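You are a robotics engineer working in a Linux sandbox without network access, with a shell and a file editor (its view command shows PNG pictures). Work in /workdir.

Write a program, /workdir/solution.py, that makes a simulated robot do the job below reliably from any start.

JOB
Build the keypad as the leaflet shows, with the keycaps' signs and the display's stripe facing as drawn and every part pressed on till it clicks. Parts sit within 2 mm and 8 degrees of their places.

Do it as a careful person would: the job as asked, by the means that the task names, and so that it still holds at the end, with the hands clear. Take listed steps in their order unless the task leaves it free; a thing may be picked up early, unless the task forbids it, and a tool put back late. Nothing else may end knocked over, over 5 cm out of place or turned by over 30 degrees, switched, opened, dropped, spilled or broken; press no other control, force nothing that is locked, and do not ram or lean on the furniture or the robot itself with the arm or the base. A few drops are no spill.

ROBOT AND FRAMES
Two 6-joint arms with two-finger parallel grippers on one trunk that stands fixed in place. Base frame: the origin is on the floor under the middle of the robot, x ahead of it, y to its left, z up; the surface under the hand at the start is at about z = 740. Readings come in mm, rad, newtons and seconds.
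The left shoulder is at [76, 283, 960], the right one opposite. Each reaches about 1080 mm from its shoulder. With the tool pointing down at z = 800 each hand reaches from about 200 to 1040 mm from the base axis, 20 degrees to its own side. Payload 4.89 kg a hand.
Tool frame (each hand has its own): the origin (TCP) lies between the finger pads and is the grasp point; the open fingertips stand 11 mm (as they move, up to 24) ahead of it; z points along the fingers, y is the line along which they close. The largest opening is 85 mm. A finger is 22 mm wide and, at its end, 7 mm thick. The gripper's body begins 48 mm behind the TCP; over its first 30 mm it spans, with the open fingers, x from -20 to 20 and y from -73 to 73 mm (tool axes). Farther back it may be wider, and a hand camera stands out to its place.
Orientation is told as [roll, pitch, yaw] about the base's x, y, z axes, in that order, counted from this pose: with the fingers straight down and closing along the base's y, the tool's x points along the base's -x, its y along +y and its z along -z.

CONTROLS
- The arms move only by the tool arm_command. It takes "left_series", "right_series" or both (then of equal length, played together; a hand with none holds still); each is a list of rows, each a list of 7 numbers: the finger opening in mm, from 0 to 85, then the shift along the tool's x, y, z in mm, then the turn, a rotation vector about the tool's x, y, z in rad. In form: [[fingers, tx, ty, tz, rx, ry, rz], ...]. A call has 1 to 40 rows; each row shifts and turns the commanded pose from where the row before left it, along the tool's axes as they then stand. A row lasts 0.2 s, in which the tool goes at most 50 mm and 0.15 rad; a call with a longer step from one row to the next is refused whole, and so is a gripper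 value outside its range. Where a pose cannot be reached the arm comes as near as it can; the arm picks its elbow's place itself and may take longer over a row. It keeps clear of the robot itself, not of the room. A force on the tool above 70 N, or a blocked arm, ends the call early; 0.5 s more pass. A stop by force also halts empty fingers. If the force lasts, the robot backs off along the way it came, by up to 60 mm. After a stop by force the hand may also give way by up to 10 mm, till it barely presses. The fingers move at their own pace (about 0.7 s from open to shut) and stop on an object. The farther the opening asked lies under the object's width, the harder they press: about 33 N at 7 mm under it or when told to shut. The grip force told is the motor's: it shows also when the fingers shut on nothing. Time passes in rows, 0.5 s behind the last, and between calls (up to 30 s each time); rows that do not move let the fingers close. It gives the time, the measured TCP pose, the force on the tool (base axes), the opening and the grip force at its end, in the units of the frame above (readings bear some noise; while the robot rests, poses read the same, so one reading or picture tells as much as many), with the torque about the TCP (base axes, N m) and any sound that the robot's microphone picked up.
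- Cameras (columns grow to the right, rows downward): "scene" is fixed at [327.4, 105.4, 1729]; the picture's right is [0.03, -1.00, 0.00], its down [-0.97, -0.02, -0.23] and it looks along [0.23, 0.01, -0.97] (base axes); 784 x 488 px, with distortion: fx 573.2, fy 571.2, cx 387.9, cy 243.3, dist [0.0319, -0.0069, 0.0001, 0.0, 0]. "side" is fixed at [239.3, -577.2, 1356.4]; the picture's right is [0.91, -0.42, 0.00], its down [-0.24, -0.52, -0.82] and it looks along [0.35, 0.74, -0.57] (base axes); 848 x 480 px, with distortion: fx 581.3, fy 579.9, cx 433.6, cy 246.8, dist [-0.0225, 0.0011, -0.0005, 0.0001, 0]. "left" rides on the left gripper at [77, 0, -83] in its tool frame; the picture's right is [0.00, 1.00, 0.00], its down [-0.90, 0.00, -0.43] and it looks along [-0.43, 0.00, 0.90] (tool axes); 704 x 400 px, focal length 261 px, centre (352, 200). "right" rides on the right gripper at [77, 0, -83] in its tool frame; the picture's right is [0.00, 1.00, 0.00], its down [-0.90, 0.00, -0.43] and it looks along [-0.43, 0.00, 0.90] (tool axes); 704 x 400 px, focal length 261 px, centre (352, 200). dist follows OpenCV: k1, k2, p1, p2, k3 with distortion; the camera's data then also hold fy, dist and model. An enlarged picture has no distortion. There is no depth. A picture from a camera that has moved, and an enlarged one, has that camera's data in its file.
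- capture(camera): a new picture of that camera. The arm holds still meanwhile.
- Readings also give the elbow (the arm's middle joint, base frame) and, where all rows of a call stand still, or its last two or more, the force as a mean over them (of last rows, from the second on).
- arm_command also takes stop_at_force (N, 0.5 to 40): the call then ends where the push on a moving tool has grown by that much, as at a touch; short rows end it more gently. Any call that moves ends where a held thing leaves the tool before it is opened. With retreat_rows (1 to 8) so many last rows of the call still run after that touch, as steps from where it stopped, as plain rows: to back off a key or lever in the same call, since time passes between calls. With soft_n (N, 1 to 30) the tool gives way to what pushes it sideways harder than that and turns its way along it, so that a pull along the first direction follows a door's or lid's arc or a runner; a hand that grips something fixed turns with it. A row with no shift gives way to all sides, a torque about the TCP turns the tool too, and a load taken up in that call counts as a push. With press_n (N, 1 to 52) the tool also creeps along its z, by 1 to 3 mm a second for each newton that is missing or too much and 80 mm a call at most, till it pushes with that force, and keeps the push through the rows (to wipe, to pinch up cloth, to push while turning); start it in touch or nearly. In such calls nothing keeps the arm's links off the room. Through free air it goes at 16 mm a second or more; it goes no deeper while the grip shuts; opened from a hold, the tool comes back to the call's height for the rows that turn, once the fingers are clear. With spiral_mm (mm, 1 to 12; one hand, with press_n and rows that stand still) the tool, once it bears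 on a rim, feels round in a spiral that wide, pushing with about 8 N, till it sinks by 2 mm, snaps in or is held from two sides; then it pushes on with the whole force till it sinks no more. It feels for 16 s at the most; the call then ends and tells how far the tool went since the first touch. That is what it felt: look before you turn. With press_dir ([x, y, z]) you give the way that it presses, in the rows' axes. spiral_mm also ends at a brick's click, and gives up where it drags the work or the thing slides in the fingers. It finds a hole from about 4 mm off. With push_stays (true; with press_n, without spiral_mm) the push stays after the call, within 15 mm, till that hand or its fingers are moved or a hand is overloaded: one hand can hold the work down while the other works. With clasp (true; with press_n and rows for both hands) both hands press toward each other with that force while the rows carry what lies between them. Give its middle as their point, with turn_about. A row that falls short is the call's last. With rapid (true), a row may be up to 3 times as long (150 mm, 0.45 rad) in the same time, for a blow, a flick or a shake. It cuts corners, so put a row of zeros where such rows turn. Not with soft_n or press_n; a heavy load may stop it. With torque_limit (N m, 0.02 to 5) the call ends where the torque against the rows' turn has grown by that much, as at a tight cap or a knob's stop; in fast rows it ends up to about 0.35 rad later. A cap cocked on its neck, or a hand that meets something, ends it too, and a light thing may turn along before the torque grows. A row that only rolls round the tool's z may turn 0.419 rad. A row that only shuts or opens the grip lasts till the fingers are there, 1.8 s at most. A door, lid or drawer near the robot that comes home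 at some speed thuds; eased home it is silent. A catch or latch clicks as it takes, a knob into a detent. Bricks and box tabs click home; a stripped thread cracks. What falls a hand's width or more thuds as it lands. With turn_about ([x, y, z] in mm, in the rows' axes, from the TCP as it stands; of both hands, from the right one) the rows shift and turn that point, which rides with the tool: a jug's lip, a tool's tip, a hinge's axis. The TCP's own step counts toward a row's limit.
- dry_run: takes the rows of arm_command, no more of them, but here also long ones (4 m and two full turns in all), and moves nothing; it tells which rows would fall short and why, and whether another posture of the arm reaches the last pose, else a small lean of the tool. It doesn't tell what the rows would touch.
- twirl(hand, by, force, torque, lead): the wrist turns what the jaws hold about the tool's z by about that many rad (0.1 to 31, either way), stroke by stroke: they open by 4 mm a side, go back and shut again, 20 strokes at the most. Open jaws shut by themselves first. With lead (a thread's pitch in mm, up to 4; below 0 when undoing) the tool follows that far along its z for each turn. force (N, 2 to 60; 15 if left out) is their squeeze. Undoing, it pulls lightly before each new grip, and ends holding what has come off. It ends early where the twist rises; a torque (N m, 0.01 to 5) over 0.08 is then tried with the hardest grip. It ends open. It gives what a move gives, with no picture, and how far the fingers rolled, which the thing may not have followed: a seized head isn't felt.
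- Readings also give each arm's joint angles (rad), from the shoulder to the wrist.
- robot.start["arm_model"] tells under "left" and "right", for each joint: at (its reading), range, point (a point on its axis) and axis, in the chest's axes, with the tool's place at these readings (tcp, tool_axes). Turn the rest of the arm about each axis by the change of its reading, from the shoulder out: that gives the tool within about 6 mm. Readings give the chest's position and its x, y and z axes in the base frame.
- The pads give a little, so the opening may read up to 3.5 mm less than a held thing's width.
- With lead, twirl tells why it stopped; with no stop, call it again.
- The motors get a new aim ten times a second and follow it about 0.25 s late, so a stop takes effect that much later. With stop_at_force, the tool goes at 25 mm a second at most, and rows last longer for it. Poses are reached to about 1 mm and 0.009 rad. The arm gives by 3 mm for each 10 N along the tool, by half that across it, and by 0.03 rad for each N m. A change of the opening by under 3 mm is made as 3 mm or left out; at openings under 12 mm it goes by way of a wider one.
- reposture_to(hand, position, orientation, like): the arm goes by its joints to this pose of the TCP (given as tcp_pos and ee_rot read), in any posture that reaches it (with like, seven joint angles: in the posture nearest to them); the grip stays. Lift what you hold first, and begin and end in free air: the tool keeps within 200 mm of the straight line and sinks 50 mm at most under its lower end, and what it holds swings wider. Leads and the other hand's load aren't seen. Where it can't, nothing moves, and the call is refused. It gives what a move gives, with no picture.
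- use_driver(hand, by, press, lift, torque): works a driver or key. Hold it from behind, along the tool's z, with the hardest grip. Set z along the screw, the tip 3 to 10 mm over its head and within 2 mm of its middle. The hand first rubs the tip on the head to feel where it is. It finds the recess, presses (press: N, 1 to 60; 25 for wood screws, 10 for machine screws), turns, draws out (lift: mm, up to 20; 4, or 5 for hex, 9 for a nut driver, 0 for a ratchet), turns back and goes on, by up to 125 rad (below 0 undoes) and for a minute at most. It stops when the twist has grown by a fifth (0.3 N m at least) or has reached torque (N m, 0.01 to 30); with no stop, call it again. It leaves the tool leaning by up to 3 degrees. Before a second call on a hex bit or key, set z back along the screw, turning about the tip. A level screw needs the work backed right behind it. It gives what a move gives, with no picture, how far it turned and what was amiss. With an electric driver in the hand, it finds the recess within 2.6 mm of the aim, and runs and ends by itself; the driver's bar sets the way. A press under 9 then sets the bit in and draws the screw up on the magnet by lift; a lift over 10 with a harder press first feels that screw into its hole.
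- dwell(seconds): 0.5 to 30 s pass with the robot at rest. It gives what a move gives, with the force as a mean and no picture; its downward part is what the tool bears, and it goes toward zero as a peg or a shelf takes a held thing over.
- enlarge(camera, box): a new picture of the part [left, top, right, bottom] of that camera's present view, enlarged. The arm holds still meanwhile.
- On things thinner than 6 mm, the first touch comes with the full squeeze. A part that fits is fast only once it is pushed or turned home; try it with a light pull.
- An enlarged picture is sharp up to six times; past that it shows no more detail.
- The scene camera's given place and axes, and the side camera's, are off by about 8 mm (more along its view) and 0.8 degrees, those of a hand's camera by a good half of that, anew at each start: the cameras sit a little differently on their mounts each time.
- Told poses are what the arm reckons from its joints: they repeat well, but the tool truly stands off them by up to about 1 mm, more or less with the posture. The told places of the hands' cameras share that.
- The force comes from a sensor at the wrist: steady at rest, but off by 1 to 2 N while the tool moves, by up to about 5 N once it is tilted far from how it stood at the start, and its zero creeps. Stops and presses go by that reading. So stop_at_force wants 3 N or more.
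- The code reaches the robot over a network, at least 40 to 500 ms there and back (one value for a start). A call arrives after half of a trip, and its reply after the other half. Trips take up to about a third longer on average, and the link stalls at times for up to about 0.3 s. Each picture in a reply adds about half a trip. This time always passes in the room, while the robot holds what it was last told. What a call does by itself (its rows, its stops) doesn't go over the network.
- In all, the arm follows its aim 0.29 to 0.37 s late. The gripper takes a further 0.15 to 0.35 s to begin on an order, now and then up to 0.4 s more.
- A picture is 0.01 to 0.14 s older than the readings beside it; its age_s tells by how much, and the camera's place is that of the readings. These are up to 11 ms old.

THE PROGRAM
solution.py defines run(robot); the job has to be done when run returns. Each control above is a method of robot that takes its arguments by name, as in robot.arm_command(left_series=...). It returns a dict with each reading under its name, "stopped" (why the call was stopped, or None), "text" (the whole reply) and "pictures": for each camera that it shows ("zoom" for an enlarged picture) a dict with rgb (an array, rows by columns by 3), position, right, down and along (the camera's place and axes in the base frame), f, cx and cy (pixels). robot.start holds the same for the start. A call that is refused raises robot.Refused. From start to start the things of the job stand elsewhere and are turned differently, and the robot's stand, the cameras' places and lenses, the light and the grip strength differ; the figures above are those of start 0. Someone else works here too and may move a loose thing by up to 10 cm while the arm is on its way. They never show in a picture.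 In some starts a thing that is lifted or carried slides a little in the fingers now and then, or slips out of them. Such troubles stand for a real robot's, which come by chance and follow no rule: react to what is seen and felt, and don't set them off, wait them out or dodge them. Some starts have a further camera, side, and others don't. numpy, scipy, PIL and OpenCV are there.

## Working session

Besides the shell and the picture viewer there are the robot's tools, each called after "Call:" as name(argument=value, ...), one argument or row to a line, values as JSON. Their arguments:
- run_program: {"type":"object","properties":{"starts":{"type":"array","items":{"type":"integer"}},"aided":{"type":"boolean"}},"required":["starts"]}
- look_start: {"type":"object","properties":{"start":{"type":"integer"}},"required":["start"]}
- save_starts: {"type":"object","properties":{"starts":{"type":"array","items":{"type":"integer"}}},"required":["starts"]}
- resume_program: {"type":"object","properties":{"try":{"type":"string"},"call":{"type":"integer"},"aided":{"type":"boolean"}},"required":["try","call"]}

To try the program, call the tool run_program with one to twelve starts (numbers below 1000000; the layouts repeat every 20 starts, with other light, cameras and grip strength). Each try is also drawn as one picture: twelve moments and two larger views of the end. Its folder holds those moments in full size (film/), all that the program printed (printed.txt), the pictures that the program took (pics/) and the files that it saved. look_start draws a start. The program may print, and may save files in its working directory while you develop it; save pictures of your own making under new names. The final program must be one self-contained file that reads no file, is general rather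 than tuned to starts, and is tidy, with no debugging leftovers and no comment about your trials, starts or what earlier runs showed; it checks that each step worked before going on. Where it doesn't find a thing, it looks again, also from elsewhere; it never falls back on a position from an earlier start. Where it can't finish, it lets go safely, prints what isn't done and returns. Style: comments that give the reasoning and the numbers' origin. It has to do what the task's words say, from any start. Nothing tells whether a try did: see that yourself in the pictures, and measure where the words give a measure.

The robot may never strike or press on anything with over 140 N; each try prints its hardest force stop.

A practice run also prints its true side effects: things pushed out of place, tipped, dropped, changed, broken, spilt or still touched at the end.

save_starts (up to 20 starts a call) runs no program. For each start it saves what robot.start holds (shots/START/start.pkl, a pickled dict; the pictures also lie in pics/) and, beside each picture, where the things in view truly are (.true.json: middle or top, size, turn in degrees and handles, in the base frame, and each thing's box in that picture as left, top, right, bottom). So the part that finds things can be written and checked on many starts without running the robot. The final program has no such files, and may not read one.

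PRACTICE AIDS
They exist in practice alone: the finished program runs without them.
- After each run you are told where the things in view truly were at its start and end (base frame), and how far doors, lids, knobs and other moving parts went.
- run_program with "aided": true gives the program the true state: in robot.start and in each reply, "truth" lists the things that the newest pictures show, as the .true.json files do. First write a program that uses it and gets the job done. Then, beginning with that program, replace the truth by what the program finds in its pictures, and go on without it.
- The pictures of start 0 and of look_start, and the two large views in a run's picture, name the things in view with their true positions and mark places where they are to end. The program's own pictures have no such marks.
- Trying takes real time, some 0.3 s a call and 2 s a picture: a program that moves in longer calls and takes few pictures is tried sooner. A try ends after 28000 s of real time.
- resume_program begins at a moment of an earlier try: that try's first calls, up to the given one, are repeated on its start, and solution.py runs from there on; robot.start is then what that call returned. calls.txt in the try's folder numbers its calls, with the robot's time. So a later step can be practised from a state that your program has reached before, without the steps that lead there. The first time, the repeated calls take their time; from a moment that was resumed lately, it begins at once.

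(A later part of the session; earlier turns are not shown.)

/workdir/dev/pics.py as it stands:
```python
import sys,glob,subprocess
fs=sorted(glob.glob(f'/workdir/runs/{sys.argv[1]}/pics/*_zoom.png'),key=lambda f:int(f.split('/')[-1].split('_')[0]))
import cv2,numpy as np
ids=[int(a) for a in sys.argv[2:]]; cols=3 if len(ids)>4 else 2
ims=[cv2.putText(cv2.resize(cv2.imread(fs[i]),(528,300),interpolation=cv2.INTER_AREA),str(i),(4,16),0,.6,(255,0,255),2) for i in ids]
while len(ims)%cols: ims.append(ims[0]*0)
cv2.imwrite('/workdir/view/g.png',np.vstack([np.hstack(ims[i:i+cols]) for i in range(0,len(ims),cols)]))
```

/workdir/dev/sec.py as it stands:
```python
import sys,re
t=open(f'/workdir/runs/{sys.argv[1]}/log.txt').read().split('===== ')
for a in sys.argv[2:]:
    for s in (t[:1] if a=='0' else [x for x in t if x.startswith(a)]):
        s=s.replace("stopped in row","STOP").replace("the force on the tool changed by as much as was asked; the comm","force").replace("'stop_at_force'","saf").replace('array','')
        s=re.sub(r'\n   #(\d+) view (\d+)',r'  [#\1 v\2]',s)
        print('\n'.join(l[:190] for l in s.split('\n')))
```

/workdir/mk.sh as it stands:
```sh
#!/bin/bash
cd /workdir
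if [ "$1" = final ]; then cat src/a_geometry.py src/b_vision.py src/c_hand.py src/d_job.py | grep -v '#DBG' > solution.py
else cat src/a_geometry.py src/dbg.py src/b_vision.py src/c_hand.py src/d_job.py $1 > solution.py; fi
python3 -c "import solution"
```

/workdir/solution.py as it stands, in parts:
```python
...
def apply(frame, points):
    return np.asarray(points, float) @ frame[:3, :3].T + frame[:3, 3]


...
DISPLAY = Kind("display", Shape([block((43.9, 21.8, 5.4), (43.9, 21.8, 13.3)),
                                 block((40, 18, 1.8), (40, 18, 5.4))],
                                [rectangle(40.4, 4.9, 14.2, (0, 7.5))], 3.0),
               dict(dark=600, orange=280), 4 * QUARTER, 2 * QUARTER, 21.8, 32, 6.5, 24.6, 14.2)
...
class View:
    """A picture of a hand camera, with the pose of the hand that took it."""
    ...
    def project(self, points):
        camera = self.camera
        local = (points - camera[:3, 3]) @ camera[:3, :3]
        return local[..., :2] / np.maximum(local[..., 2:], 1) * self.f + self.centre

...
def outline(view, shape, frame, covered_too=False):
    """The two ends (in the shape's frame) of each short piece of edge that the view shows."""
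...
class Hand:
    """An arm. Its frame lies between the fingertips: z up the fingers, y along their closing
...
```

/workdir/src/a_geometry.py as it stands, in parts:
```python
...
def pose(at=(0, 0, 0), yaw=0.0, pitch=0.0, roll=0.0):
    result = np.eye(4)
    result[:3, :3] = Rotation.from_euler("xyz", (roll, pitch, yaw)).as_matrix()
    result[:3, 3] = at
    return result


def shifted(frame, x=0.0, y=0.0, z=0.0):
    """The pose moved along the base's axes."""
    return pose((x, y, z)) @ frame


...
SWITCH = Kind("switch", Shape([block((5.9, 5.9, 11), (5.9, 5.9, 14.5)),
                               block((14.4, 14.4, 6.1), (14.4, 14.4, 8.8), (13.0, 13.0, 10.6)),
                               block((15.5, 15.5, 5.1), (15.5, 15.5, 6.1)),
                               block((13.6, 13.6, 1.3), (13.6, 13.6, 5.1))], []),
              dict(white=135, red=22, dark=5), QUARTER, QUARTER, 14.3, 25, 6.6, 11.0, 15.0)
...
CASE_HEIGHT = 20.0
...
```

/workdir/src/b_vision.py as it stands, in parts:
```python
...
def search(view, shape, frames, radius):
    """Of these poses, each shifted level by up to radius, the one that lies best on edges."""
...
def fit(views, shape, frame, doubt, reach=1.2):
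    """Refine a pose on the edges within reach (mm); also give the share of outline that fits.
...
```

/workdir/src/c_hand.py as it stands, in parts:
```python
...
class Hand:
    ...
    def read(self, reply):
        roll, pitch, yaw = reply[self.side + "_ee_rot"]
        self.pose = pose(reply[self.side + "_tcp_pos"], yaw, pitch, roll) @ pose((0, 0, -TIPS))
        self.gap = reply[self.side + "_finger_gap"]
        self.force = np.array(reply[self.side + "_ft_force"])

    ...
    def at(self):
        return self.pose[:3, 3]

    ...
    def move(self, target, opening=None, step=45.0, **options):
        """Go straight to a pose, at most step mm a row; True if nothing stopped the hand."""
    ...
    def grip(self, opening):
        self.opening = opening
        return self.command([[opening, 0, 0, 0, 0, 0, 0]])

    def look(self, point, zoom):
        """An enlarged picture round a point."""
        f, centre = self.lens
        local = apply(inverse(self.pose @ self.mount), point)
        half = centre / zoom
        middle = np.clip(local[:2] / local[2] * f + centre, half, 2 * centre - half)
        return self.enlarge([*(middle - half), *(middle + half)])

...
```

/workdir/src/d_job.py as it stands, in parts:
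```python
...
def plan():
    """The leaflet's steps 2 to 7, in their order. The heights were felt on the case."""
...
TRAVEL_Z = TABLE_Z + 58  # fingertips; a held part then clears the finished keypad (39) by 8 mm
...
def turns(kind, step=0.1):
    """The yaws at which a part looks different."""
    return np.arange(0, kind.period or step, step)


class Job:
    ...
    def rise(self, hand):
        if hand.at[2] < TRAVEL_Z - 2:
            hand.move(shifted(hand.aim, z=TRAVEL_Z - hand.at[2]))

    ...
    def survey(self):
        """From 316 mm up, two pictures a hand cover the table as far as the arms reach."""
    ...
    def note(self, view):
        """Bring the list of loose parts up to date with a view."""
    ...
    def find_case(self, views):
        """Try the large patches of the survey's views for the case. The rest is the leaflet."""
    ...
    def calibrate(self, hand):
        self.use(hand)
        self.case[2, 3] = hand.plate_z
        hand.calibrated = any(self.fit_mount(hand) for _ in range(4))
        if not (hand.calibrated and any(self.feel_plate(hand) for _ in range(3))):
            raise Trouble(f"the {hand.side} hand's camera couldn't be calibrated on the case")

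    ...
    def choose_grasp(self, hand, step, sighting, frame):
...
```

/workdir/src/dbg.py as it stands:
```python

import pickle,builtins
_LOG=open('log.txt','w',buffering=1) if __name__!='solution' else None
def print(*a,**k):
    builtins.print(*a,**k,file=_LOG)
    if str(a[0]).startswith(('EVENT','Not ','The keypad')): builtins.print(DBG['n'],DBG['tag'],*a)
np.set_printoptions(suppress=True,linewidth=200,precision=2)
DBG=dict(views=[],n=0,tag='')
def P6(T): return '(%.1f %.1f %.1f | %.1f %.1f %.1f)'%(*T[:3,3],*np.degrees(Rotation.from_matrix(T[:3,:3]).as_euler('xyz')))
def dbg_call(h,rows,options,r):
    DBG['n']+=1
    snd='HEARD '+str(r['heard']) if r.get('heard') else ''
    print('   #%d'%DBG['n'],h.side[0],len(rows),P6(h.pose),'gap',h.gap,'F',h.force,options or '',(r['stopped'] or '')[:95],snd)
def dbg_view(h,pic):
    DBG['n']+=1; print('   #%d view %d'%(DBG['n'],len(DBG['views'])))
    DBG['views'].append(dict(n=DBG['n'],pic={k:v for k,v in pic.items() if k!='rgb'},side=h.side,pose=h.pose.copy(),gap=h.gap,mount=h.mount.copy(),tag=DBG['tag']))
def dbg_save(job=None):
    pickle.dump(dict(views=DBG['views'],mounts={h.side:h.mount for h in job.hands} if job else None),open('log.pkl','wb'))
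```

```bash
cd /workdir && cat dev/t7.py | head -60; python3 dev/pics.py 013_start5 20 24 26 31
```

```text
import sys; sys.path.insert(0,'dev')
from vis0 import *
L=pickle.load(open('runs/007_start0/log.pkl','rb'))
cal=pickle.load(open('dev/cal0.pkl','rb'))['right']
def ring(w,d,z,r=0,c=(0,0)):
    if r==0: P=np.array([[-w/2,-d/2],[w/2,-d/2],[w/2,d/2],[-w/2,d/2]])
    else: P=np.array([[-w/2,-d/2+r],[-w/2+r,-d/2],[w/2-r,-d/2],[w/2,-d/2+r],[w/2,d/2-r],[w/2-r,d/2],[-w/2+r,d/2],[-w/2,d/2-r]])
    return np.c_[P+c,np.full(len(P),z)]
def circ(d,z,n=32): a=np.arange(n)*2*np.pi/n; return np.c_[d/2*np.cos(a),d/2*np.sin(a),np.full(n,z)]
def poly(P,z): return np.c_[np.array(P,float),np.full(len(P),z)]
def capbody(g): return [np.vstack([ring(g[0],g[0],.3,.3),ring(g[0],g[0],g[1],.3),ring(g[2],g[2],g[3],.3)])]
cb=[18,6,16,10.2]
def tri(g): return poly([[g[0],0],[-g[1],g[2]],[-g[1],-g[2]]],g[3])
def plus(g): a,b=g[:2]; return poly([[a,b],[b,b],[b,a],[-b,a],[-b,b],[-a,b],[-a,-b],[-b,-b],[-b,-a],[b,-a],[b,-b],[a,-b]],g[2])
M=dict(
 red=((722,-108,-48),cb+[7.4,10.3],lambda g:(capbody(g),[circ(g[4],g[5])])),
 yellow=((769,-149,36+90),cb+[4.5,3,3.8,10.3],lambda g:(capbody(g),[tri(g[4:])])),
 blue=((672,-116,-5+180),cb+[4.5,3,3.8,10.3],lambda g:(capbody(g),[tri(g[4:])])),
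 orange=((603,-141,50-90),cb+[4.5,3,3.8,10.3],lambda g:(capbody(g),[tri(g[4:])])),
 green=((566,-211,-14),cb+[4.5,3,3.8,10.3],lambda g:(capbody(g),[tri(g[4:])])),
 black=((640,5,-14),cb+[6.4,10.3],lambda g:(capbody(g),[ring(g[4],g[4],g[5])])),
 purple=((690,91,-5),cb+[8.4,2.6,10.3],lambda g:(capbody(g),[ring(g[4],g[5],g[6])])),
 white=((719,199,-30),cb+[4.2,1.2,10.3],lambda g:(capbody(g),[plus(g[4:])])),
 knob=((502,-156,0),[21,0,21,15.5],lambda g:([np.vstack([circ(g[0],g[1]),circ(g[2],g[3])])],[circ(g[2],g[3])])),
 display=((578,198,-52+180),[44,22,5,11,40,18,1.4,38,4,8,11],lambda g:([np.vstack([ring(g[0],g[1],g[2],.4),ring(g[0],g[1],g[3],.4)]),np.vstack([ring(g[4],g[5],g[6]),ring(g[4],g[5],g[2])])],[ring(g[7],g[8],g[10],0,(0,g[9]))])),
 switch2=((575,97,-66),[6,14.8,14.2,9,11.8,11,15.5,5,6,13.6,1.4],lambda g:([np.vstack([ring(g[0],g[0],11,.2),ring(g[0],g[0],g[1],.2)]),np.vstack([ring(g[2],g[2],g[8],.3),ring(g[2],g[2],g[3],.3),ring(g[4],g[4],g[5],.3)]),np.vstack([ring(g[6],g[6],g[7]),ring(g[6],g[6],g[8])]),np.vstack([ring(g[9],g[9],g[10]),ring(g[9],g[9],g[7])])],[])),
)
def pieces(v,model,q,step=2.):
    solids,marks=model; P=np.vstack(solids+marks); uv=v.proj(place(P,q)); o=0; I=[]; hulls=[]
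    for k,s in enumerate(solids+marks):
        idx=np.arange(o,o+len(s)); o+=len(s); front=list(hulls)
        if k<len(solids):
            idx=idx[cv2.convexHull(uv[idx].astype('f4'),returnPoints=False)[:,0]]; hulls.append(uv[idx].astype('f4'))
        else: front=[]
        for i,j in zip(idx,np.roll(idx,-1)):
            l=np.linalg.norm(P[i]-P[j])
            if l<.7: continue
            n=max(1,round(l/step))
            for t in range(n):
                m=uv[i]+(uv[j]-uv[i])*(t+.5)/n
                if all(cv2.pointPolygonTest(h,tuple(m.tolist()),True)<-2 for h in front): I.append((i,j,(t+.1)/n,(t+.9)/n))
    return np.array(I)
def ends(model,I):
    P=np.vstack(model[0]+model[1]); a,b=P[I[:,0].astype(int)],P[I[:,1].astype(int)]
    return a+(b-a)*I[:,2:3],a+(b-a)*I[:,3:4]
ims=[]
for name,(q0,g0,mk) in M.items():
    V=[View(e['pic'],cal[:6]) for e in L if e['tag']==name]; g0=np.array(g0,float)
    q=np.array([q0[0],q0[1],739.4,math.radians(q0[2])])
    G=[np.sqrt(sum(cv2.Sobel(cv2.GaussianBlur(v.lab,(0,0),3),cv2.CV_32F,*d)**2 for d in((1,0),(0,1))).sum(2)) for v in V]
    Ps=[sum(ends(mk(g0),pieces(v,mk(g0),q)))/2 for v in V]; best=(0,)
    R=10 if name in('display','black') else 3
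    for da in np.radians([-4,-2,0,2,4]):
      for dx in np.arange(-R,R,.5):
        for dy in np.arange(-R,R,.5):
            qq=q+[dx,dy,0,da]; sc=0
            for v,g,P in zip(V,G,Ps):
                p=v.proj(place(P,qq)).astype(int); sc+=np.sqrt(g[np.clip(p[:,1],0,399),np.clip(p[:,0],0,703)]).sum()
            if sc>best[0]: best=(sc,qq)
    x=np.r_[best[1],g0]
```

View /workdir/view/g.png

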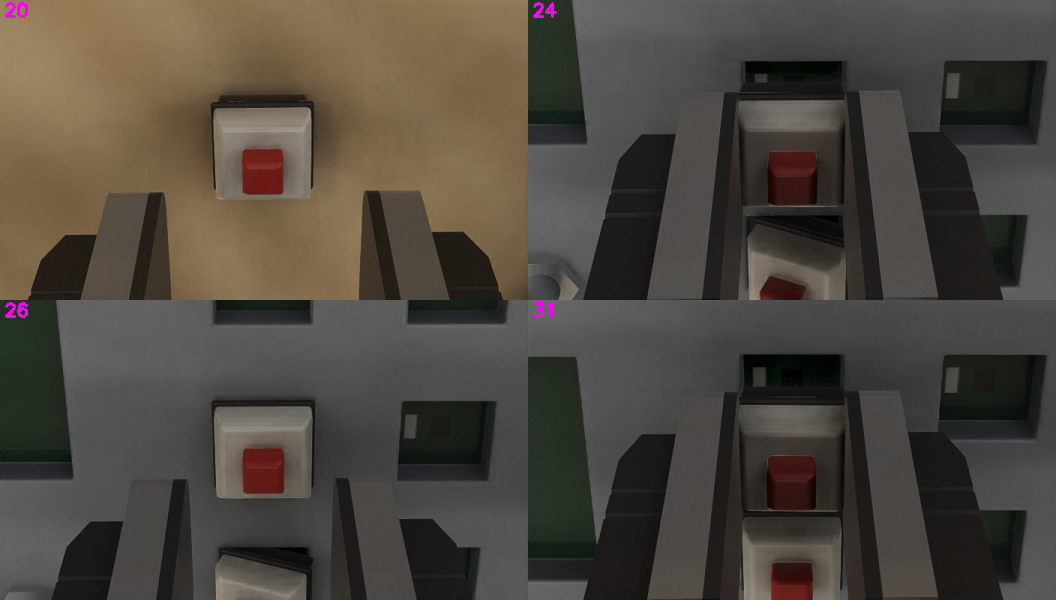

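```bash
cd /workdir && cat > src/x_test2.py <<'EOF'

def run(robot):
    job = Job(robot)
    views = job.survey()
    job.find_case(views)
    hand = job.hands[1]
    job.calibrate(hand)
    for view in views: job.note(view)
    steps = plan()
    for step, heights in ((steps[0], np.arange(2, 14.1, .5)), (steps[9], np.arange(3, 10.1, .7)), (steps[8], np.arange(3, 13.1, 1)), (steps[-1], np.arange(4, 16.1, 2))):
        kind = step.kind
        s = min((s for s in job.loose if s.kind is kind), key=lambda s: s.at[1])
        print("=====", kind.name)
        job.rise(hand)
        foot = np.r_[s.at, hand.plate_z - CASE_HEIGHT]
        hand.move(pose((*s.at, TRAVEL_Z + 10)), opening=kind.opening)
        wide = hand.look(foot, 2.2)
        frame = search(wide, kind.shape, [pose(foot, a) for a in turns(kind)], 8)
        frame, share = fit([wide], kind.shape, frame, (3, 3, 0, 0, 0, .1 if kind.period else 0))
        grasp = job.choose_grasp(hand, step, s, frame)
        hand.move(shifted(grasp, z=30))
        for h in heights:
            g = shifted(grasp, z=h - kind.tip_z)
            hand.move(g, step=5, stop_at_force=8)
            z0 = hand.at[2] - foot[2]
            hand.grip(0)
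            print("EVENT %s tip %.1f -> %.1f gap %.1f Fz %.1f" % (kind.name[:3], z0, hand.at[2] - foot[2], hand.gap, hand.force[2]))
            if kind is SWITCH and h in (3, 4, 5, 6, 7, 12): hand.look(hand.at, 6)
            hand.grip(kind.opening)
    dbg_save(job)
EOF
./mk.sh src/x_test2.py
```

```text
(no output)
```

Call:
run_program(
  starts=[5],
)

```text
start 5: the program ran to its end; ended at 271 s after 205 calls; force stops 1, the hardest at 70 N; side effects: none; picture: runs/014_start5/film.png
truly, at the start (base frame, mm): keypad case middle [551.0, 5.0, 756.0], turned -173.0 degrees; key switch middle [474.0, -103.0, 748.0], turned -65.0 degrees; key switch middle [629.0, 105.0, 748.0], turned 13.0 degrees; key switch middle [473.0, 289.0, 748.0], turned -128.0 degrees; key switch middle [653.0, -168.0, 748.0], turned 87.0 degrees; key switch middle [652.0, 141.0, 748.0], turned 92.0 degrees; key switch middle [384.0, 145.0, 748.0], turned 17.0 degrees; key switch middle [631.0, -99.0, 748.0], turned 47.0 degrees; key switch middle [531.0, 234.0, 748.0], turned -17.0 degrees; red keycap middle [703.0, -139.0, 745.0], turned -55.0 degrees; yellow keycap middle [505.0, -293.0, 745.0], turned -166.0 degrees; white keycap middle [678.0, -81.0, 745.0], turned -9.0 degrees; purple keycap middle [448.0, -260.0, 745.0], turned -142.0 degrees; blue keycap middle [511.0, -237.0, 745.0], turned -58.0 degrees; orange keycap middle [693.0, 187.0, 745.0], turned 23.0 degrees; green keycap middle [572.0, -432.0, 745.0], turned -90.0 degrees
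truly, at the end (base frame, mm): keypad case middle [551.0, 5.0, 756.0], turned -173.0 degrees; key switch middle [474.0, -103.0, 748.0], turned -65.0 degrees; key switch middle [629.0, 105.0, 748.0], turned 13.0 degrees; key switch middle [473.0, 289.0, 748.0], turned -128.0 degrees; key switch middle [654.0, -176.0, 748.0], turned 86.0 degrees; key switch middle [652.0, 141.0, 748.0], turned 92.0 degrees; key switch middle [384.0, 145.0, 748.0], turned 17.0 degrees; key switch middle [631.0, -99.0, 748.0], turned 47.0 degrees; key switch middle [531.0, 234.0, 748.0], turned -17.0 degrees; red keycap middle [703.0, -139.0, 745.0], turned -55.0 degrees; yellow keycap middle [505.0, -293.0, 745.0], turned -166.0 degrees; white keycap middle [678.0, -81.0, 745.0], turned -9.0 degrees; purple keycap middle [448.0, -260.0, 745.0], turned -142.0 degrees; blue keycap middle [511.0, -237.0, 745.0], turned -58.0 degrees; orange keycap middle [693.0, 187.0, 745.0], turned 23.0 degrees; green keycap middle [572.0, -432.0, 745.0], turned -90.0 degrees
T swi tip 1.9 -> 2.0 gap 15.6 Fz 0.5
30  EVENT swi tip 2.0 -> 2.0 gap 15.6 Fz 0.4
33  EVENT swi tip 2.9 -> 2.9 gap 15.6 Fz 0.2
37  EVENT swi tip 2.9 -> 2.9 gap 15.6 Fz 0.3
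40  EVENT swi tip 3.8 -> 3.7 gap 15.6 Fz -0.2
44  EVENT swi tip 3.8 -> 3.7 gap 15.6 Fz -0.3
47  EVENT swi tip 5.1 -> 5.5 gap 14.5 Fz 1.0
51  EVENT swi tip 4.9 -> 5.3 gap 14.5 Fz 0.3
54  EVENT swi tip 5.3 -> 6.2 gap 14.5 Fz 0.9
58  EVENT swi tip 6.3 -> 6.3 gap 14.5 Fz -0.3
61  EVENT swi tip 6.3 -> 6.3 gap 14.5 Fz -0.2
65  EVENT swi tip 7.2 -> 7.2 gap 14.5 Fz 0.0
68  EVENT swi tip 7.2 -> 7.2 gap 14.5 Fz -0.3
71  EVENT swi tip 8.2 -> 11.2 gap 6.0 Fz 7.5
74  EVENT swi tip 8.2 -> 11.6 gap 6.0 Fz 7.7
77  EVENT swi tip 8.9 -> 15.7 gap 0.0 Fz 13.3
80  EVENT swi tip 9.9 -> 12.9 gap 6.0 Fz 7.0
83  EVENT swi tip 10.7 -> 11.5 gap 6.0 Fz 3.2
86  EVENT swi tip 10.5 -> 12.1 gap 6.0 Fz 4.4
89  EVENT swi tip 11.1 -> 11.2 gap 6.0 Fz 0.8
92  EVENT swi tip 11.4 -> 11.5 gap 6.0 Fz -0.1
96  EVENT swi tip 12.4 -> 12.3 gap 6.0 Fz -0.4
99  EVENT swi tip 12.3 -> 12.3 gap 6.0 Fz -0.2
102  EVENT swi tip 13.3 -> 15.3 gap 0.0 Fz 5.4
105  EVENT swi tip 13.8 -> 15.3 gap 0.0 Fz 4.1
112  EVENT red tip 3.2 -> 3.3 gap 18.0 Fz 0.6
115  EVENT red tip 4.3 -> 4.4 gap 18.0 Fz -0.1
118  EVENT red tip 4.4 -> 4.4 gap 18.0 Fz -0.1
121  EVENT red tip 5.2 -> 5.2 gap 17.7 Fz -0.4
124  EVENT red tip 6.1 -> 6.2 gap 17.7 Fz -0.4
127  EVENT red tip 6.2 -> 6.2 gap 17.7 Fz -0.4
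130  EVENT red tip 7.2 -> 7.1 gap 16.8 Fz -0.1
133  EVENT red tip 8.1 -> 8.1 gap 16.3 Fz -0.3
136  EVENT red tip 9.1 -> 9.1 gap 15.6 Fz -0.9
139  EVENT red tip 9.1 -> 9.1 gap 15.6 Fz -0.5
142  EVENT red tip 10.1 -> 10.1 gap 13.9 Fz -1.0
149  EVENT dis tip 3.0 -> 3.1 gap 21.9 Fz 0.8
152  EVENT dis tip 3.9 -> 3.8 gap 21.9 Fz 0.6
155  EVENT dis tip 4.9 -> 4.8 gap 21.9 Fz 0.0
158  EVENT dis tip 5.9 -> 5.9 gap 21.9 Fz -0.3
161  EVENT dis tip 7.0 -> 7.0 gap 21.9 Fz -0.4
164  EVENT dis tip 8.0 -> 8.0 gap 21.9 Fz -0.7
167  EVENT dis tip 9.4 -> 9.5 gap 21.9 Fz 0.0
170  EVENT dis tip 9.5 -> 10.5 gap 21.9 Fz 0.9
173  EVENT dis tip 10.7 -> 10.8 gap 21.9 Fz -0.2
176  EVENT dis tip 11.9 -> 13.9 gap 0.0 Fz 1.4
179  EVENT dis tip 15.2 -> 15.3 gap 0.0 Fz 0.7
186  EVENT kno tip 3.0 -> 3.1 gap 20.7 Fz 0.7
189  EVENT kno tip 5.0 -> 5.0 gap 21.2 Fz 0.3
192  EVENT kno tip 8.2 -> 8.1 gap 21.2 Fz 0.2
195  EVENT kno tip 10.2 -> 10.2 gap 21.2 Fz 0.0
198  EVENT kno tip 12.2 -> 12.2 gap 21.2 Fz -0.7
201  EVENT kno tip 14.0 -> 14.3 gap 21.2 Fz -0.5
204  EVENT kno tip 15.9 -> 16.9 gap 0.0 Fz 2.5
```

```bash
cd /workdir && grep -n "above 70\|70 N\|blocked" runs/014_start5/log.txt | cut -c1-220; python3 - <<'EOF'
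import re,glob
import numpy as np
for f in sorted(glob.glob('runs/01[013]_start*/log.txt')):
    tag=''; out=[]
    t=open(f).read().split('===== ')[1:]
    for s in t:
        tag=s.split('\n')[0]
        if tag.startswith('switch'): continue
        m=re.findall(r'\nheld \((.*?)\) \((.*?)\) ([\d.]+)',s)
        to=re.findall(r'\ntouch \((.*?)\)',s); pr=re.findall(r'\npressed \((.*?)\)',s)
        if m and to:
            a,b,sh=m[-1]; a=np.array(a.replace('|','').split(),float); b=np.array(b.replace('|','').split(),float)
            out.append('%s %.1f %.1f %.1f s%.2f t%s p%s'%(tag[:3],*(b-a)[:3],float(sh),to[-1].split()[2],pr[-1].split()[2]))
    print(f[5:15],' | '.join(out))
EOF
```

```text
233:   #176 r 1 (707.0 -19.9 753.5 | -0.2 0.1 -127.2) gap 0.0 F [-0.4 -0.3  1.4]  stopped in row 1 (right hand): the force on the tool passed its limit at 70 N (the readings are 
011_start0 
011_start1 dis -0.1 -0.1 0.0 s0.91 t2.0 p0.8 | red -0.3 -0.2 0.0 s1.00 t1.0 p-0.0 | yel -0.4 -0.2 0.5 s1.00 t1.7 p0.3 | whi -0.1 -0.2 -0.1 s0.95 t1.2 p-0.0 | pur -0.2 -0.2 -0.3 s1.00 t0.9 p-0.1 | blu 0.0 -0.2 0.1 s1.00 t1.0 p0.0 | ora -0.5 -0.2 0.3 s1.00 t1.4 p-0.0 | gre -0.6 -0.3 0.1 s1.00 t1.4 p0.0 | bla 0.4 -0.1 -0.1 s1.00 t0.6 p-0.5 | lef -0.4 -0.2 0.9 s0.95 t1.9 p-4.4 | rig -0.7 -0.3 0.9 s1.00 t2.2 p-5.2
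011_start2 dis 0.3 0.2 -0.2 s1.00 t1.5 p0.4 | red -0.4 -0.0 0.3 s1.00 t1.5 p0.5 | yel -0.5 -0.1 0.2 s1.00 t1.8 p0.5 | whi -0.8 -0.1 0.4 s1.00 t1.5 p0.3 | pur -0.1 -0.0 -0.1 s1.00 t0.9 p0.8 | blu -0.1 -0.0 -0.1 s1.00 t1.2 p-0.2 | ora -0.6 -0.1 0.3 s1.00 t1.6 p0.3 | gre -0.8 -0.1 1.0 s1.00 t1.4 p1.2 | bla 0.3 -0.1 -0.2 s1.00 t0.7 p-0.3 | lef -0.8 -0.1 0.8 s0.95 t2.2 p-3.8 | rig -0.6 -0.1 0.8 s1.00 t2.4 p-4.9
011_start3 
013_start0 dis -0.8 0.3 1.3 s0.84 t4.5 p1.2 | red -0.2 0.1 0.1 s1.00 t0.9 p-0.3 | yel -0.3 0.1 0.3 s1.00 t1.1 p-0.2 | whi -0.1 0.2 0.3 s0.97 t1.5 p-0.4 | pur 0.2 0.2 -0.1 s1.00 t1.2 p-0.1 | blu -0.3 0.2 0.0 s1.00 t1.1 p-0.2 | ora -0.0 0.1 -0.1 s1.00 t1.1 p-0.2 | gre -0.2 0.1 0.1 s1.00 t1.2 p-0.4 | bla 0.0 0.1 0.1 s1.00 t0.9 p-0.4 | lef 0.0 0.2 0.5 s0.95 t1.9 p-6.7 | rig -0.7 0.2 0.7 s1.00 t2.0 p-6.7
013_start3 dis -0.3 -0.0 0.7 s0.84 t6.0 p2.0 | red -0.1 -0.4 -0.2 s1.00 t0.7 p-0.5 | yel -0.6 -0.4 0.5 s1.00 t1.1 p-0.1 | whi -0.4 -0.4 0.4 s0.98 t1.2 p0.2 | pur -0.1 -0.5 -1.1 s1.00 t0.9 p-0.3 | blu -0.2 0.0 0.3 s1.00 t1.2 p-0.2 | ora -0.4 -0.5 -0.2 s1.00 t1.1 p-0.3 | gre 0.0 -0.5 0.0 s1.00 t2.0 p0.5 | bla -0.3 0.1 0.1 s1.00 t0.7 p-0.5 | lef -0.4 -0.5 0.2 s0.90 t1.4 p-7.9 | rig -0.2 -0.5 0.0 s1.00 t2.0 p-7.6
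013_start4 
013_start5 dis 0.5 0.5 -0.8 s0.59 t1.3 p-0.2 | red 0.2 0.0 0.0 s1.00 t2.7 p-0.1 | yel 0.0 0.0 0.5 s1.00 t1.8 p0.4 | whi 0.1 -0.0 0.0 s1.00 t1.5 p0.2 | pur -0.2 0.0 0.0 s1.00 t1.3 p0.2 | blu -0.2 -0.0 -0.5 s1.00 t1.2 p0.2 | ora 0.1 0.5 0.0 s0.87 t1.6 p0.1 | gre -0.2 0.1 -0.1 s1.00 t1.7 p0.4 | bla 0.0 0.0 -0.2 s1.00 t1.4 p0.1 | lef -0.2 0.1 0.1 s1.00 t1.4 p-7.7 | rig -0.2 0.1 0.7 s1.00 t2.1 p-5.9
013_start6 dis 0.0 0.0 0.0 s0.77 t5.3 p-1.1 | red -0.4 -0.1 -0.1 s1.00 t0.9 p-1.3 | yel -0.2 -0.2 0.7 s1.00 t1.6 p-0.1 | whi -0.4 -0.2 0.7 s0.95 t1.6 p0.1 | pur 0.1 -0.1 0.0 s1.00 t1.3 p-1.2 | blu -0.4 -0.1 0.6 s1.00 t0.8 p-0.2 | ora -0.7 -0.2 0.2 s1.00 t1.0 p0.9 | gre -0.9 -0.2 0.0 s1.00 t1.8 p0.4 | bla -0.8 -0.1 1.1 s1.00 t1.1 p0.1 | lef -0.2 -0.2 0.1 s0.95 t1.5 p-7.4 | rig -0.4 -0.2 0.4 s0.95 t1.3 p-6.7
013_start7 dis 0.1 0.2 0.0 s0.54 t0.6 p-1.0 | red -0.6 -0.1 0.3 s1.00 t1.4 p-0.1 | yel -0.4 -0.2 0.0 s1.00 t1.6 p-0.8 | whi -0.5 -0.1 0.2 s0.97 t1.9 p0.3 | pur -0.5 -0.1 0.0 s1.00 t1.6 p-0.6 | blu -0.6 -0.1 0.6 s1.00 t0.7 p-5.9 | ora -0.3 -0.1 0.0 s1.00 t2.4 p0.3 | gre -0.3 -0.1 0.2 s1.00 t2.1 p-0.3 | bla -0.4 -0.1 0.3 s1.00 t1.5 p0.1 | lef -0.5 -0.1 0.5 s0.95 t2.1 p-6.5 | rig -0.5 -0.2 0.3 s0.95 t2.2 p-6.8
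```

```bash
cd /workdir && for s in 0 3 6; do python3 dev/sec.py 013_start$s display | grep -v "^wide"; done
```

```text
display
   #215 l 1 (471.9 23.3 797.5 | -0.1 0.0 -1.1) gap 18.5 F [-0.3  0.8 -0.6]   
   #216 l 5 (575.2 192.0 807.4 | 0.1 0.2 -0.1) gap 32.5 F [-0.4 -0.1 -0.5]     [#217 v57]
first (572.3 192.9 739.4 | 0.0 0.0 127.7) 0.96
clear 103.5
   #218 l 7 (572.0 192.8 797.8 | 0.0 0.4 -52.1) gap 32.5 F [-0.6  0.2  0.2]   
   #219 l 1 (571.9 193.1 771.2 | -0.1 0.5 -52.0) gap 32.5 F [0.1 0.2 0.1]     [#220 v58]
second (572.9 192.5 739.0 | 0.0 0.0 127.7) 0.86 1.0
   #221 l 6 (572.1 192.8 745.2 | -0.4 0.0 -52.5) gap 32.5 F [-0.3  0.1 -0.3] {saf: 8}  
   #222 l 1 (573.0 192.9 745.2 | -0.4 0.0 -52.5) gap 32.5 F [-0.5  0.6 -0.5]   
   #223 l 1 (573.0 192.9 745.2 | -0.4 0.0 -52.5) gap 22.0 F [-0.5  0.7 -0.5]   
   #224 l 2 (572.8 193.1 798.4 | -0.4 0.0 -52.5) gap 22.0 F [-0.6  0.7 -1.2]   
   #225 l 10 (511.2 -44.6 798.2 | 0.0 0.3 -1.3) gap 22.0 F [-0.4  0.9 -0.8]   
   #226 l 5 (512.2 -44.3 772.0 | -0.2 0.2 -1.2) gap 22.0 F [-0.7  0.7 -0.6] {saf: 8}    [#227 v59]
held (0.3 0.0 -6.2 | -0.4 0.0 -179.8) (-0.5 0.3 -4.9 | -0.4 0.0 -179.8) 0.84  [#228 v60]
case (513.1 -13.4 759.3 | 0.0 0.0 178.9) (513.2 -13.4 759.3 | 0.0 0.0 178.9) 1.0 69
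   #229 l 1 (513.4 -44.1 766.6 | -0.2 0.3 -1.2) gap 22.0 F [-0.5  0.7 -0.2]   
   #230 l 9 (512.6 -44.6 763.5 | -0.3 0.3 -1.1) gap 22.0 F [-2.3 -0.7 -1.5] {saf: 7} STOP 5 (left hand): forcean 
touch (0.5 0.0 4.5 | -0.1 -0.3 0.2)
EVENT on rim (0.5 0.0 4.5 | -0.1 -0.3 0.2)
   #231 l 3 (509.6 -46.1 761.5 | 0.1 -0.5 -1.6) gap 22.0 F [0.1 0.5 0. ] {'press_n': 10, 'spiral_mm': 2.5} STOP 3 (left hand): it sank and bears again, or is held from two sides; the command
   #232 l 22 (509.7 -45.9 760.2 | 0.1 -0.4 -1.6) gap 22.0 F [-0.4  0.5  0.5] {saf: 33} STOP 17 (left hand): forcea HEARD snap
pressed (3.3 1.3 1.2 | -0.5 0.4 -0.3) True
   #233 l 1 (509.7 -45.9 760.2 | 0.1 -0.4 -1.6) gap 25.9 F [-0.3  0.7 -0.5]   
   #234 l 1 (510.0 -45.8 784.7 | 0.1 -0.4 -1.6) gap 25.9 F [-0.6  0.1 -0.2]     [#235 v61]
after (-2.2 0.6 -5.4 | 0.0 0.0 -0.9) 0.5
EVENT after (-2.2 0.6 -5.4 | 0.0 0.0 -0.9) 0.5

display
   #208 l 1 (644.0 -73.8 798.6 | 0.2 0.3 -110.0) gap 18.5 F [-0.8 -0.1  0.1]   
   #209 l 14 (509.5 246.6 809.5 | 0.2 -0.4 -0.2) gap 32.5 F [-0.4 -0.2  0.3]     [#210 v57]
first (505.9 246.1 739.7 | 0.0 0.0 165.4) 1.0
clear 90.6
   #211 l 2 (506.6 246.2 798.5 | 0.3 -0.3 -14.9) gap 32.5 F [-0.8 -0.2  0.5]   
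   #212 l 1 (506.9 246.2 772.1 | 0.3 0.0 -14.9) gap 32.5 F [0.  0.4 1. ]     [#213 v58]
second (505.4 246.0 739.7 | 0.0 0.0 165.3) 0.83 1.0
   #214 l 6 (506.0 246.7 746.7 | 0.3 0.0 -14.9) gap 32.5 F [0.3 0.4 0.3] {saf: 8}  
   #215 l 1 (506.0 246.7 746.7 | 0.3 0.0 -14.9) gap 32.5 F [0.1 0.4 0.7]   
   #216 l 1 (505.8 245.7 746.6 | 0.3 0.0 -14.9) gap 32.5 F [0.3 0.  0.3]   
   #217 l 1 (505.8 245.7 746.7 | 0.3 0.0 -14.9) gap 22.0 F [ 0.1 -0.1  0.7]   
   #218 l 2 (506.0 245.4 797.0 | 0.3 0.1 -14.9) gap 22.0 F [-0.6  0.  -0.1]   
   #219 l 14 (566.6 -88.7 796.0 | -0.2 0.2 -110.8) gap 22.0 F [0.1 0.5 0.2]   
   #220 l 4 (566.4 -88.2 771.7 | -0.2 0.2 -110.7) gap 22.0 F [-0.4  0.   0.5] {saf: 8}    [#221 v59]
held (-0.5 0.0 -7.0 | 0.3 -0.0 -179.8) (-0.8 -0.0 -6.3 | 0.3 -0.0 -179.8) 0.84  [#222 v60]
case (596.0 -98.8 759.7 | 0.0 0.0 69.4) (596.4 -99.3 758.8 | 0.0 0.0 69.9) 0.9 50
   #223 l 1 (567.0 -89.8 767.1 | -0.1 0.2 -110.7) gap 22.0 F [-0.6  0.5  0.2]   
   #224 l 9 (567.5 -89.0 765.8 | -0.1 0.2 -110.7) gap 22.0 F [-0.1  0.1  1.1] {saf: 7} STOP 4 (left hand): forcean 
touch (0.6 -0.3 6.0 | 0.4 -0.2 -0.3)
EVENT on rim (0.6 -0.3 6.0 | 0.4 -0.2 -0.3)
   #225 l 3 (564.7 -87.6 763.1 | 0.7 0.2 -110.1) gap 22.0 F [-2.7  0.4  1.9] {'press_n': 10, 'spiral_mm': 2.5} STOP 3 (left hand): it sank and bears again, or is held from two sides; the com
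   #226 l 22 (564.7 -87.8 761.8 | 0.7 0.1 -110.2) gap 22.0 F [-2.4  1.7  1.8] {saf: 33} STOP 18 (left hand): forcea HEARD snap
pressed (0.8 2.7 2.0 | -0.4 -0.1 0.2) True
   #227 l 1 (564.6 -87.8 761.8 | 0.7 0.1 -110.2) gap 25.9 F [ 0.  -0.4  0.8]   
   #228 l 1 (565.2 -88.0 785.9 | 0.7 0.1 -110.2) gap 25.9 F [ 0.   0.4 -0.2]     [#229 v61]
after (0.1 1.0 1.3 | 0.0 0.0 -0.4) 0.31
EVENT after (0.1 1.0 1.3 | 0.0 0.0 -0.4) 0.3076923076923077

display
   #215 l 1 (511.4 -130.9 798.6 | 0.2 0.4 -64.3) gap 8.7 F [-0.4 -0.9  0.5]   
   #216 l 9 (667.5 113.2 807.6 | -0.3 0.2 -0.1) gap 31.5 F [-0.1 -0.4  0.5]     [#217 v57]
first (666.6 112.9 739.6 | 0.0 0.0 -16.1) 0.83
clear 79.8
   #218 l 3 (666.7 112.1 798.3 | -0.2 0.1 -16.2) gap 31.5 F [0.  0.2 1.7]   
   #219 l 1 (666.4 112.8 771.8 | -0.2 0.2 -16.1) gap 31.5 F [0.1 0.2 0.6]     [#220 v58]
second (666.4 112.9 739.5 | 0.0 0.0 -16.1) 0.85 1.0
   #221 l 6 (666.7 112.8 745.8 | -0.2 0.2 -16.1) gap 31.5 F [0.1 0.2 1.1] {saf: 8}  
   #222 l 1 (666.7 112.8 745.7 | -0.2 0.2 -16.1) gap 22.1 F [-0.1  0.1  0.9]   
   #223 l 2 (666.7 113.0 797.8 | -0.2 0.2 -16.1) gap 22.1 F [0.4 0.2 1.4]   
   #224 l 9 (557.5 -65.4 798.1 | -0.2 0.1 -65.5) gap 22.1 F [-0.7  0.9  0.9]   
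   #225 l 5 (557.4 -64.9 771.9 | -0.2 0.0 -65.4) gap 22.1 F [-0.4  1.   2.3] {saf: 8}    [#226 v59]
held (-0.3 0.0 -6.2 | 0.2 -0.2 -0.0) (-1.6 0.3 -6.5 | 0.2 -0.2 -0.0) 0.77  [#227 v60]
case (529.2 -77.7 759.3 | 0.0 0.0 -65.5) (529.5 -77.3 761.9 | 0.0 0.0 -65.8) 0.35 66
EVENT case moved
   #228 l 1 (558.1 -65.4 798.0 | -0.2 0.0 -65.4) gap 22.1 F [-0.3  0.3  1.2]   
   #229 l 9 (559.9 -77.5 928.9 | 0.0 0.0 0.1) gap 22.1 F [ 0.5 -0.2  2.1]     [#230 v61]
case (529.2 -81.7 759.6 | 0.0 0.0 -65.5) (528.0 -81.1 759.8 | 0.0 0.0 -65.8) 1.0 122
   #231 l 9 (556.9 -70.0 797.7 | -0.1 -0.1 -65.7) gap 22.1 F [-0.2  0.2  1.3]   
   #232 l 5 (556.8 -69.8 772.0 | -0.1 -0.1 -65.6) gap 22.1 F [ 0.  -0.5  0.1] {saf: 8}    [#233 v62]
held (-1.6 0.3 -6.5 | 0.2 -0.2 -0.0) (-1.6 0.3 -6.5 | 0.2 -0.2 -0.0) 0.77  [#234 v63]
case (528.0 -81.1 759.6 | 0.0 0.0 -65.8) (527.1 -81.0 759.9 | 0.0 0.0 -65.8) 1.0 74
   #235 l 1 (555.7 -69.7 767.7 | -0.1 -0.1 -65.6) gap 22.1 F [-0.3 -0.3  1.3]   
   #236 l 1 (555.8 -69.6 768.8 | -0.1 -0.1 -65.6) gap 22.1 F [-0.1  0.1  1.3]   
   #237 l 9 (555.7 -69.3 766.5 | -0.1 0.0 -65.6) gap 22.1 F [-1.   1.1  1.4] {saf: 7} STOP 4 (left hand): forcean 
touch (-0.6 0.1 5.3 | 0.1 -0.2 0.2)
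EVENT on rim (-0.6 0.1 5.3 | 0.1 -0.2 0.2)
   #238 l 3 (555.7 -68.8 762.9 | 0.0 0.6 -65.7) gap 22.1 F [-0.9  1.   2. ] {'press_n': 10, 'spiral_mm': 2.5} STOP 3 (left hand): it sank and bears again, or is held from two sides; the comm
   #239 l 22 (556.1 -69.8 760.0 | 0.0 0.3 -65.7) gap 22.1 F [-1.3  0.7  1.3] {saf: 33} STOP 19 (left hand): forcea 
pressed (-0.0 0.3 -1.1 | 0.2 0.1 0.1) True
   #240 l 1 (555.3 -68.9 759.9 | -0.2 0.8 -65.7) gap 26.0 F [-0.3  0.   1. ]   
   #241 l 1 (555.3 -69.1 784.5 | -0.1 0.7 -65.7) gap 26.0 F [-0.8 -0.1  1.2]     [#242 v64]
after (0.1 -0.0 0.3 | 0.0 0.0 0.0) 1.0
```

```bash
cd /workdir && cat > dev/lib.py <<'EOF'
import sys,glob,pickle,os
sys.path.insert(0,'/workdir')
os.chdir('/workdir')
from solution import *
import builtins; print=builtins.print
class FH:
    def __init__(s,e): s.pose=e['pose']; s.gap=e['gap']; s.mount=e['mount']; s.side=e['side']; s.plate_z=759.5; s.calibrated=True
    fingers=Hand.fingers
_c={}
def load(run):
    if run not in _c:
        L=pickle.load(open(f'runs/{run}/log.pkl','rb'))
        fs=sorted(glob.glob(f'runs/{run}/pics/*_zoom.png'),key=lambda f:int(f.split('/')[-1].split('_')[0]))
        _c[run]=L,fs
    return _c[run]
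def view(run,i,final=True):
    L,fs=load(run); e=dict(L['views'][i])
    if final and L['mounts']: e['mount']=L['mounts'][e['side']]
    return View(dict(e['pic'],rgb=cv2.imread(fs[i])[...,::-1].copy()),FH(e))
def draw(v,shape,frame,k=2,gain=1.0,crop=None,img=None,col=(0,255,0)):
    im=cv2.resize(np.clip(v.rgb[...,::-1]*gain,0,255).astype('u1'),None,fx=k,fy=k,interpolation=cv2.INTER_CUBIC) if img is None else img
    if shape is not None:
        a,b=outline(v,shape,frame)
        for p,q in zip(v.project(apply(frame,a)),v.project(apply(frame,b))):
            cv2.line(im,tuple(((p+.5)*k*16-8).astype(int)),tuple(((q+.5)*k*16-8).astype(int)),col,1,cv2.LINE_AA,4)
    if crop:
        c=(v.project(apply(frame,(0,0,7)))*k).astype(int); im=cv2.getRectSubPix(im,crop,tuple(map(float,c)))
    return im
def save(ims,cols=2,name='g'):
    ims=list(ims)
    while len(ims)%cols: ims.append(ims[0]*0)
    cv2.imwrite(f'/workdir/view/{name}.png',np.vstack([np.hstack(ims[i:i+cols]) for i in range(0,len(ims),cols)]))
def T(x,y,z,yaw=0): return pose((x,y,z),math.radians(yaw))
EOF
./mk.sh; python3 - <<'EOF'
exec(open('/workdir/dev/lib.py').read())
ims=[]
v=view('013_start0',58); ims.append(draw(v,DISPLAY.shape,T(572.9,192.5,739.3,127.7),2,1.8,(760,560)))
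v=view('013_start0',59); ims.append(draw(v,DISPLAY.shape,v.hand_pose@T(.3,0,-6.2,180),2,1.8,(760,560)))
v=view('013_start6',57); ims.append(draw(v,DISPLAY.shape,T(666.4,112.9,739.5,-16.1),3,1.8,(760,560)))
v=view('013_start6',59); ims.append(draw(v,DISPLAY.shape,v.hand_pose@T(-.3,0,-6.2,0),2,1.8,(760,560)))
save(ims)
EOF
```

```text
(no output)
```

View /workdir/view/g.png

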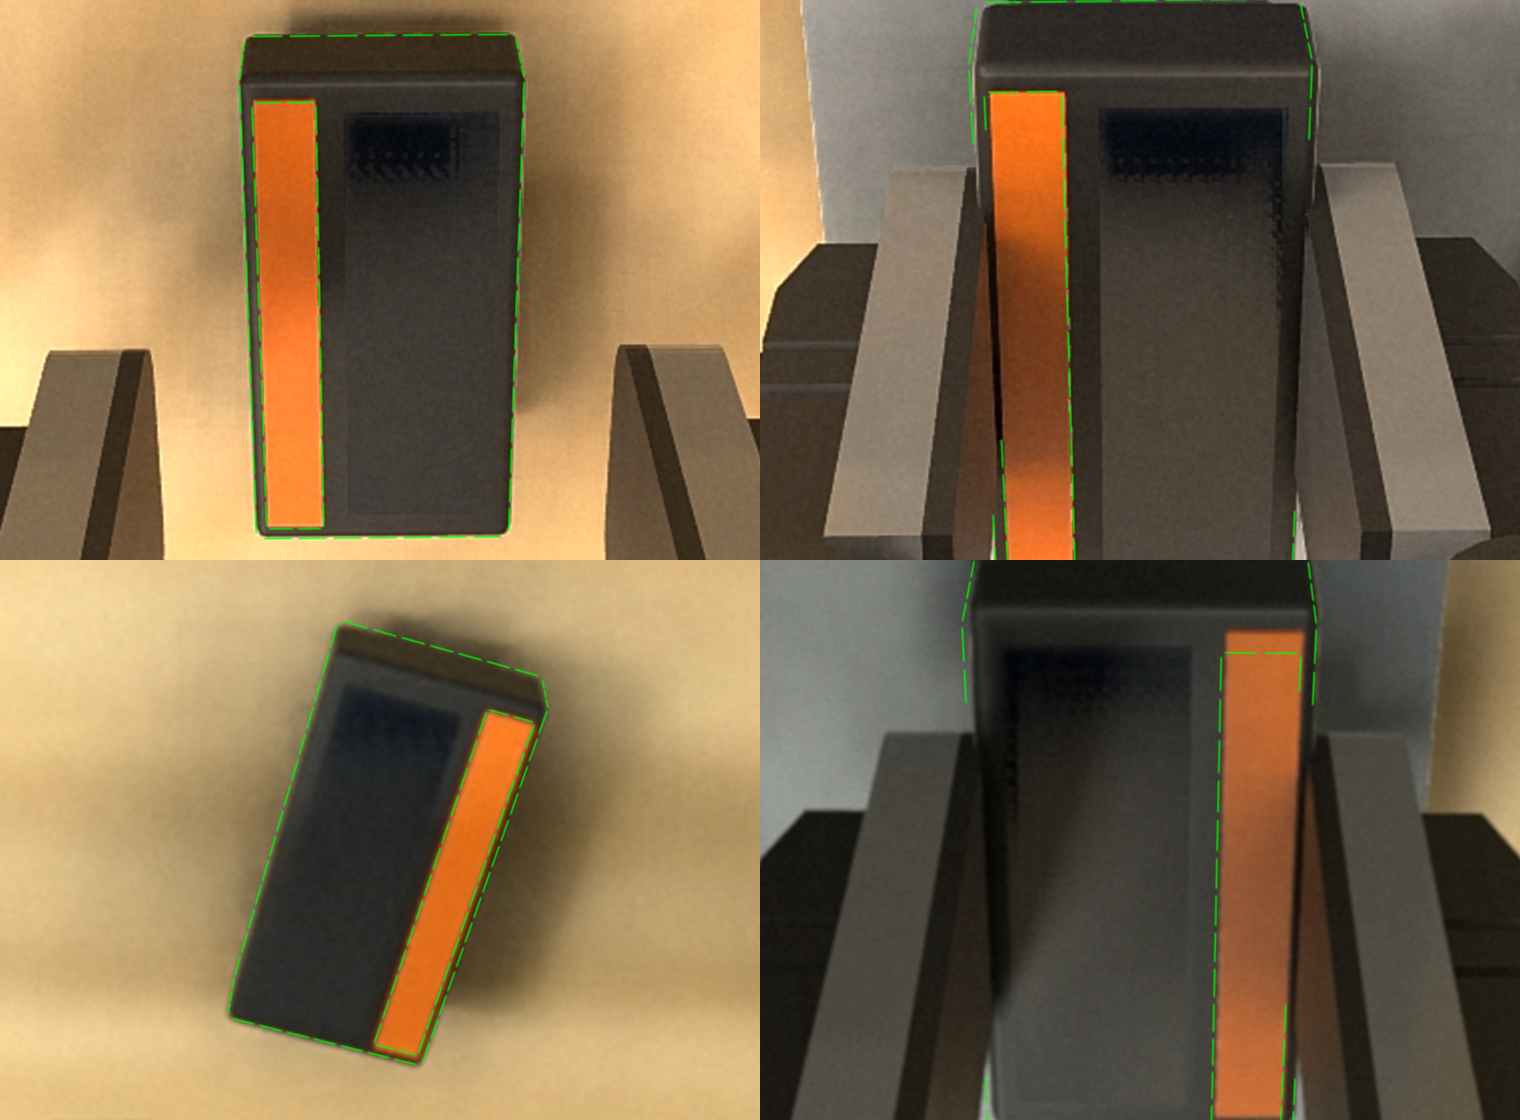

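```bash
cd /workdir && python3 - <<'EOF'
exec(open('/workdir/dev/lib.py').read())
ims=[]
v=view('013_start5',20); f,_=fit([v],SWITCH.shape,T(630.8,-99.1,739.5,47.1),(1,1,0,0,0,.1)); ims.append(draw(v,SWITCH.shape,f,3,1.6,(520,560)))
v=view('013_start5',24); f,_=fit([v],SWITCH.shape,v.hand_pose@T(.3,0,-7.1,0),(1,1,0,0,0,0)); ims.append(draw(v,SWITCH.shape,f,2.2,2.2,(520,560)))
v=view('013_start5',19); f,_=fit([v],SWITCH.shape,T(652.6,-167.8,739.5,86.8),(1,1,0,0,0,.1)); ims.append(draw(v,SWITCH.shape,f,6,1.6,(520,560)))
v=view('013_start5',20); f,_=fit([v],SWITCH.shape,T(630.8,-99.1,739.5,47.1),(1,1,0,0,0,.1)); ims.append(draw(v,None,f,3,1.6,(520,560)))
v=view('013_start5',24); f,_=fit([v],SWITCH.shape,v.hand_pose@T(.3,0,-7.1,0),(1,1,0,0,0,0)); ims.append(draw(v,None,f,2.2,2.2,(520,560)))
v=view('013_start5',19); f,_=fit([v],SWITCH.shape,T(652.6,-167.8,739.5,86.8),(1,1,0,0,0,.1)); ims.append(draw(v,None,f,6,1.6,(520,560)))
save(ims,3)
EOF
```

```text
(no output)
```

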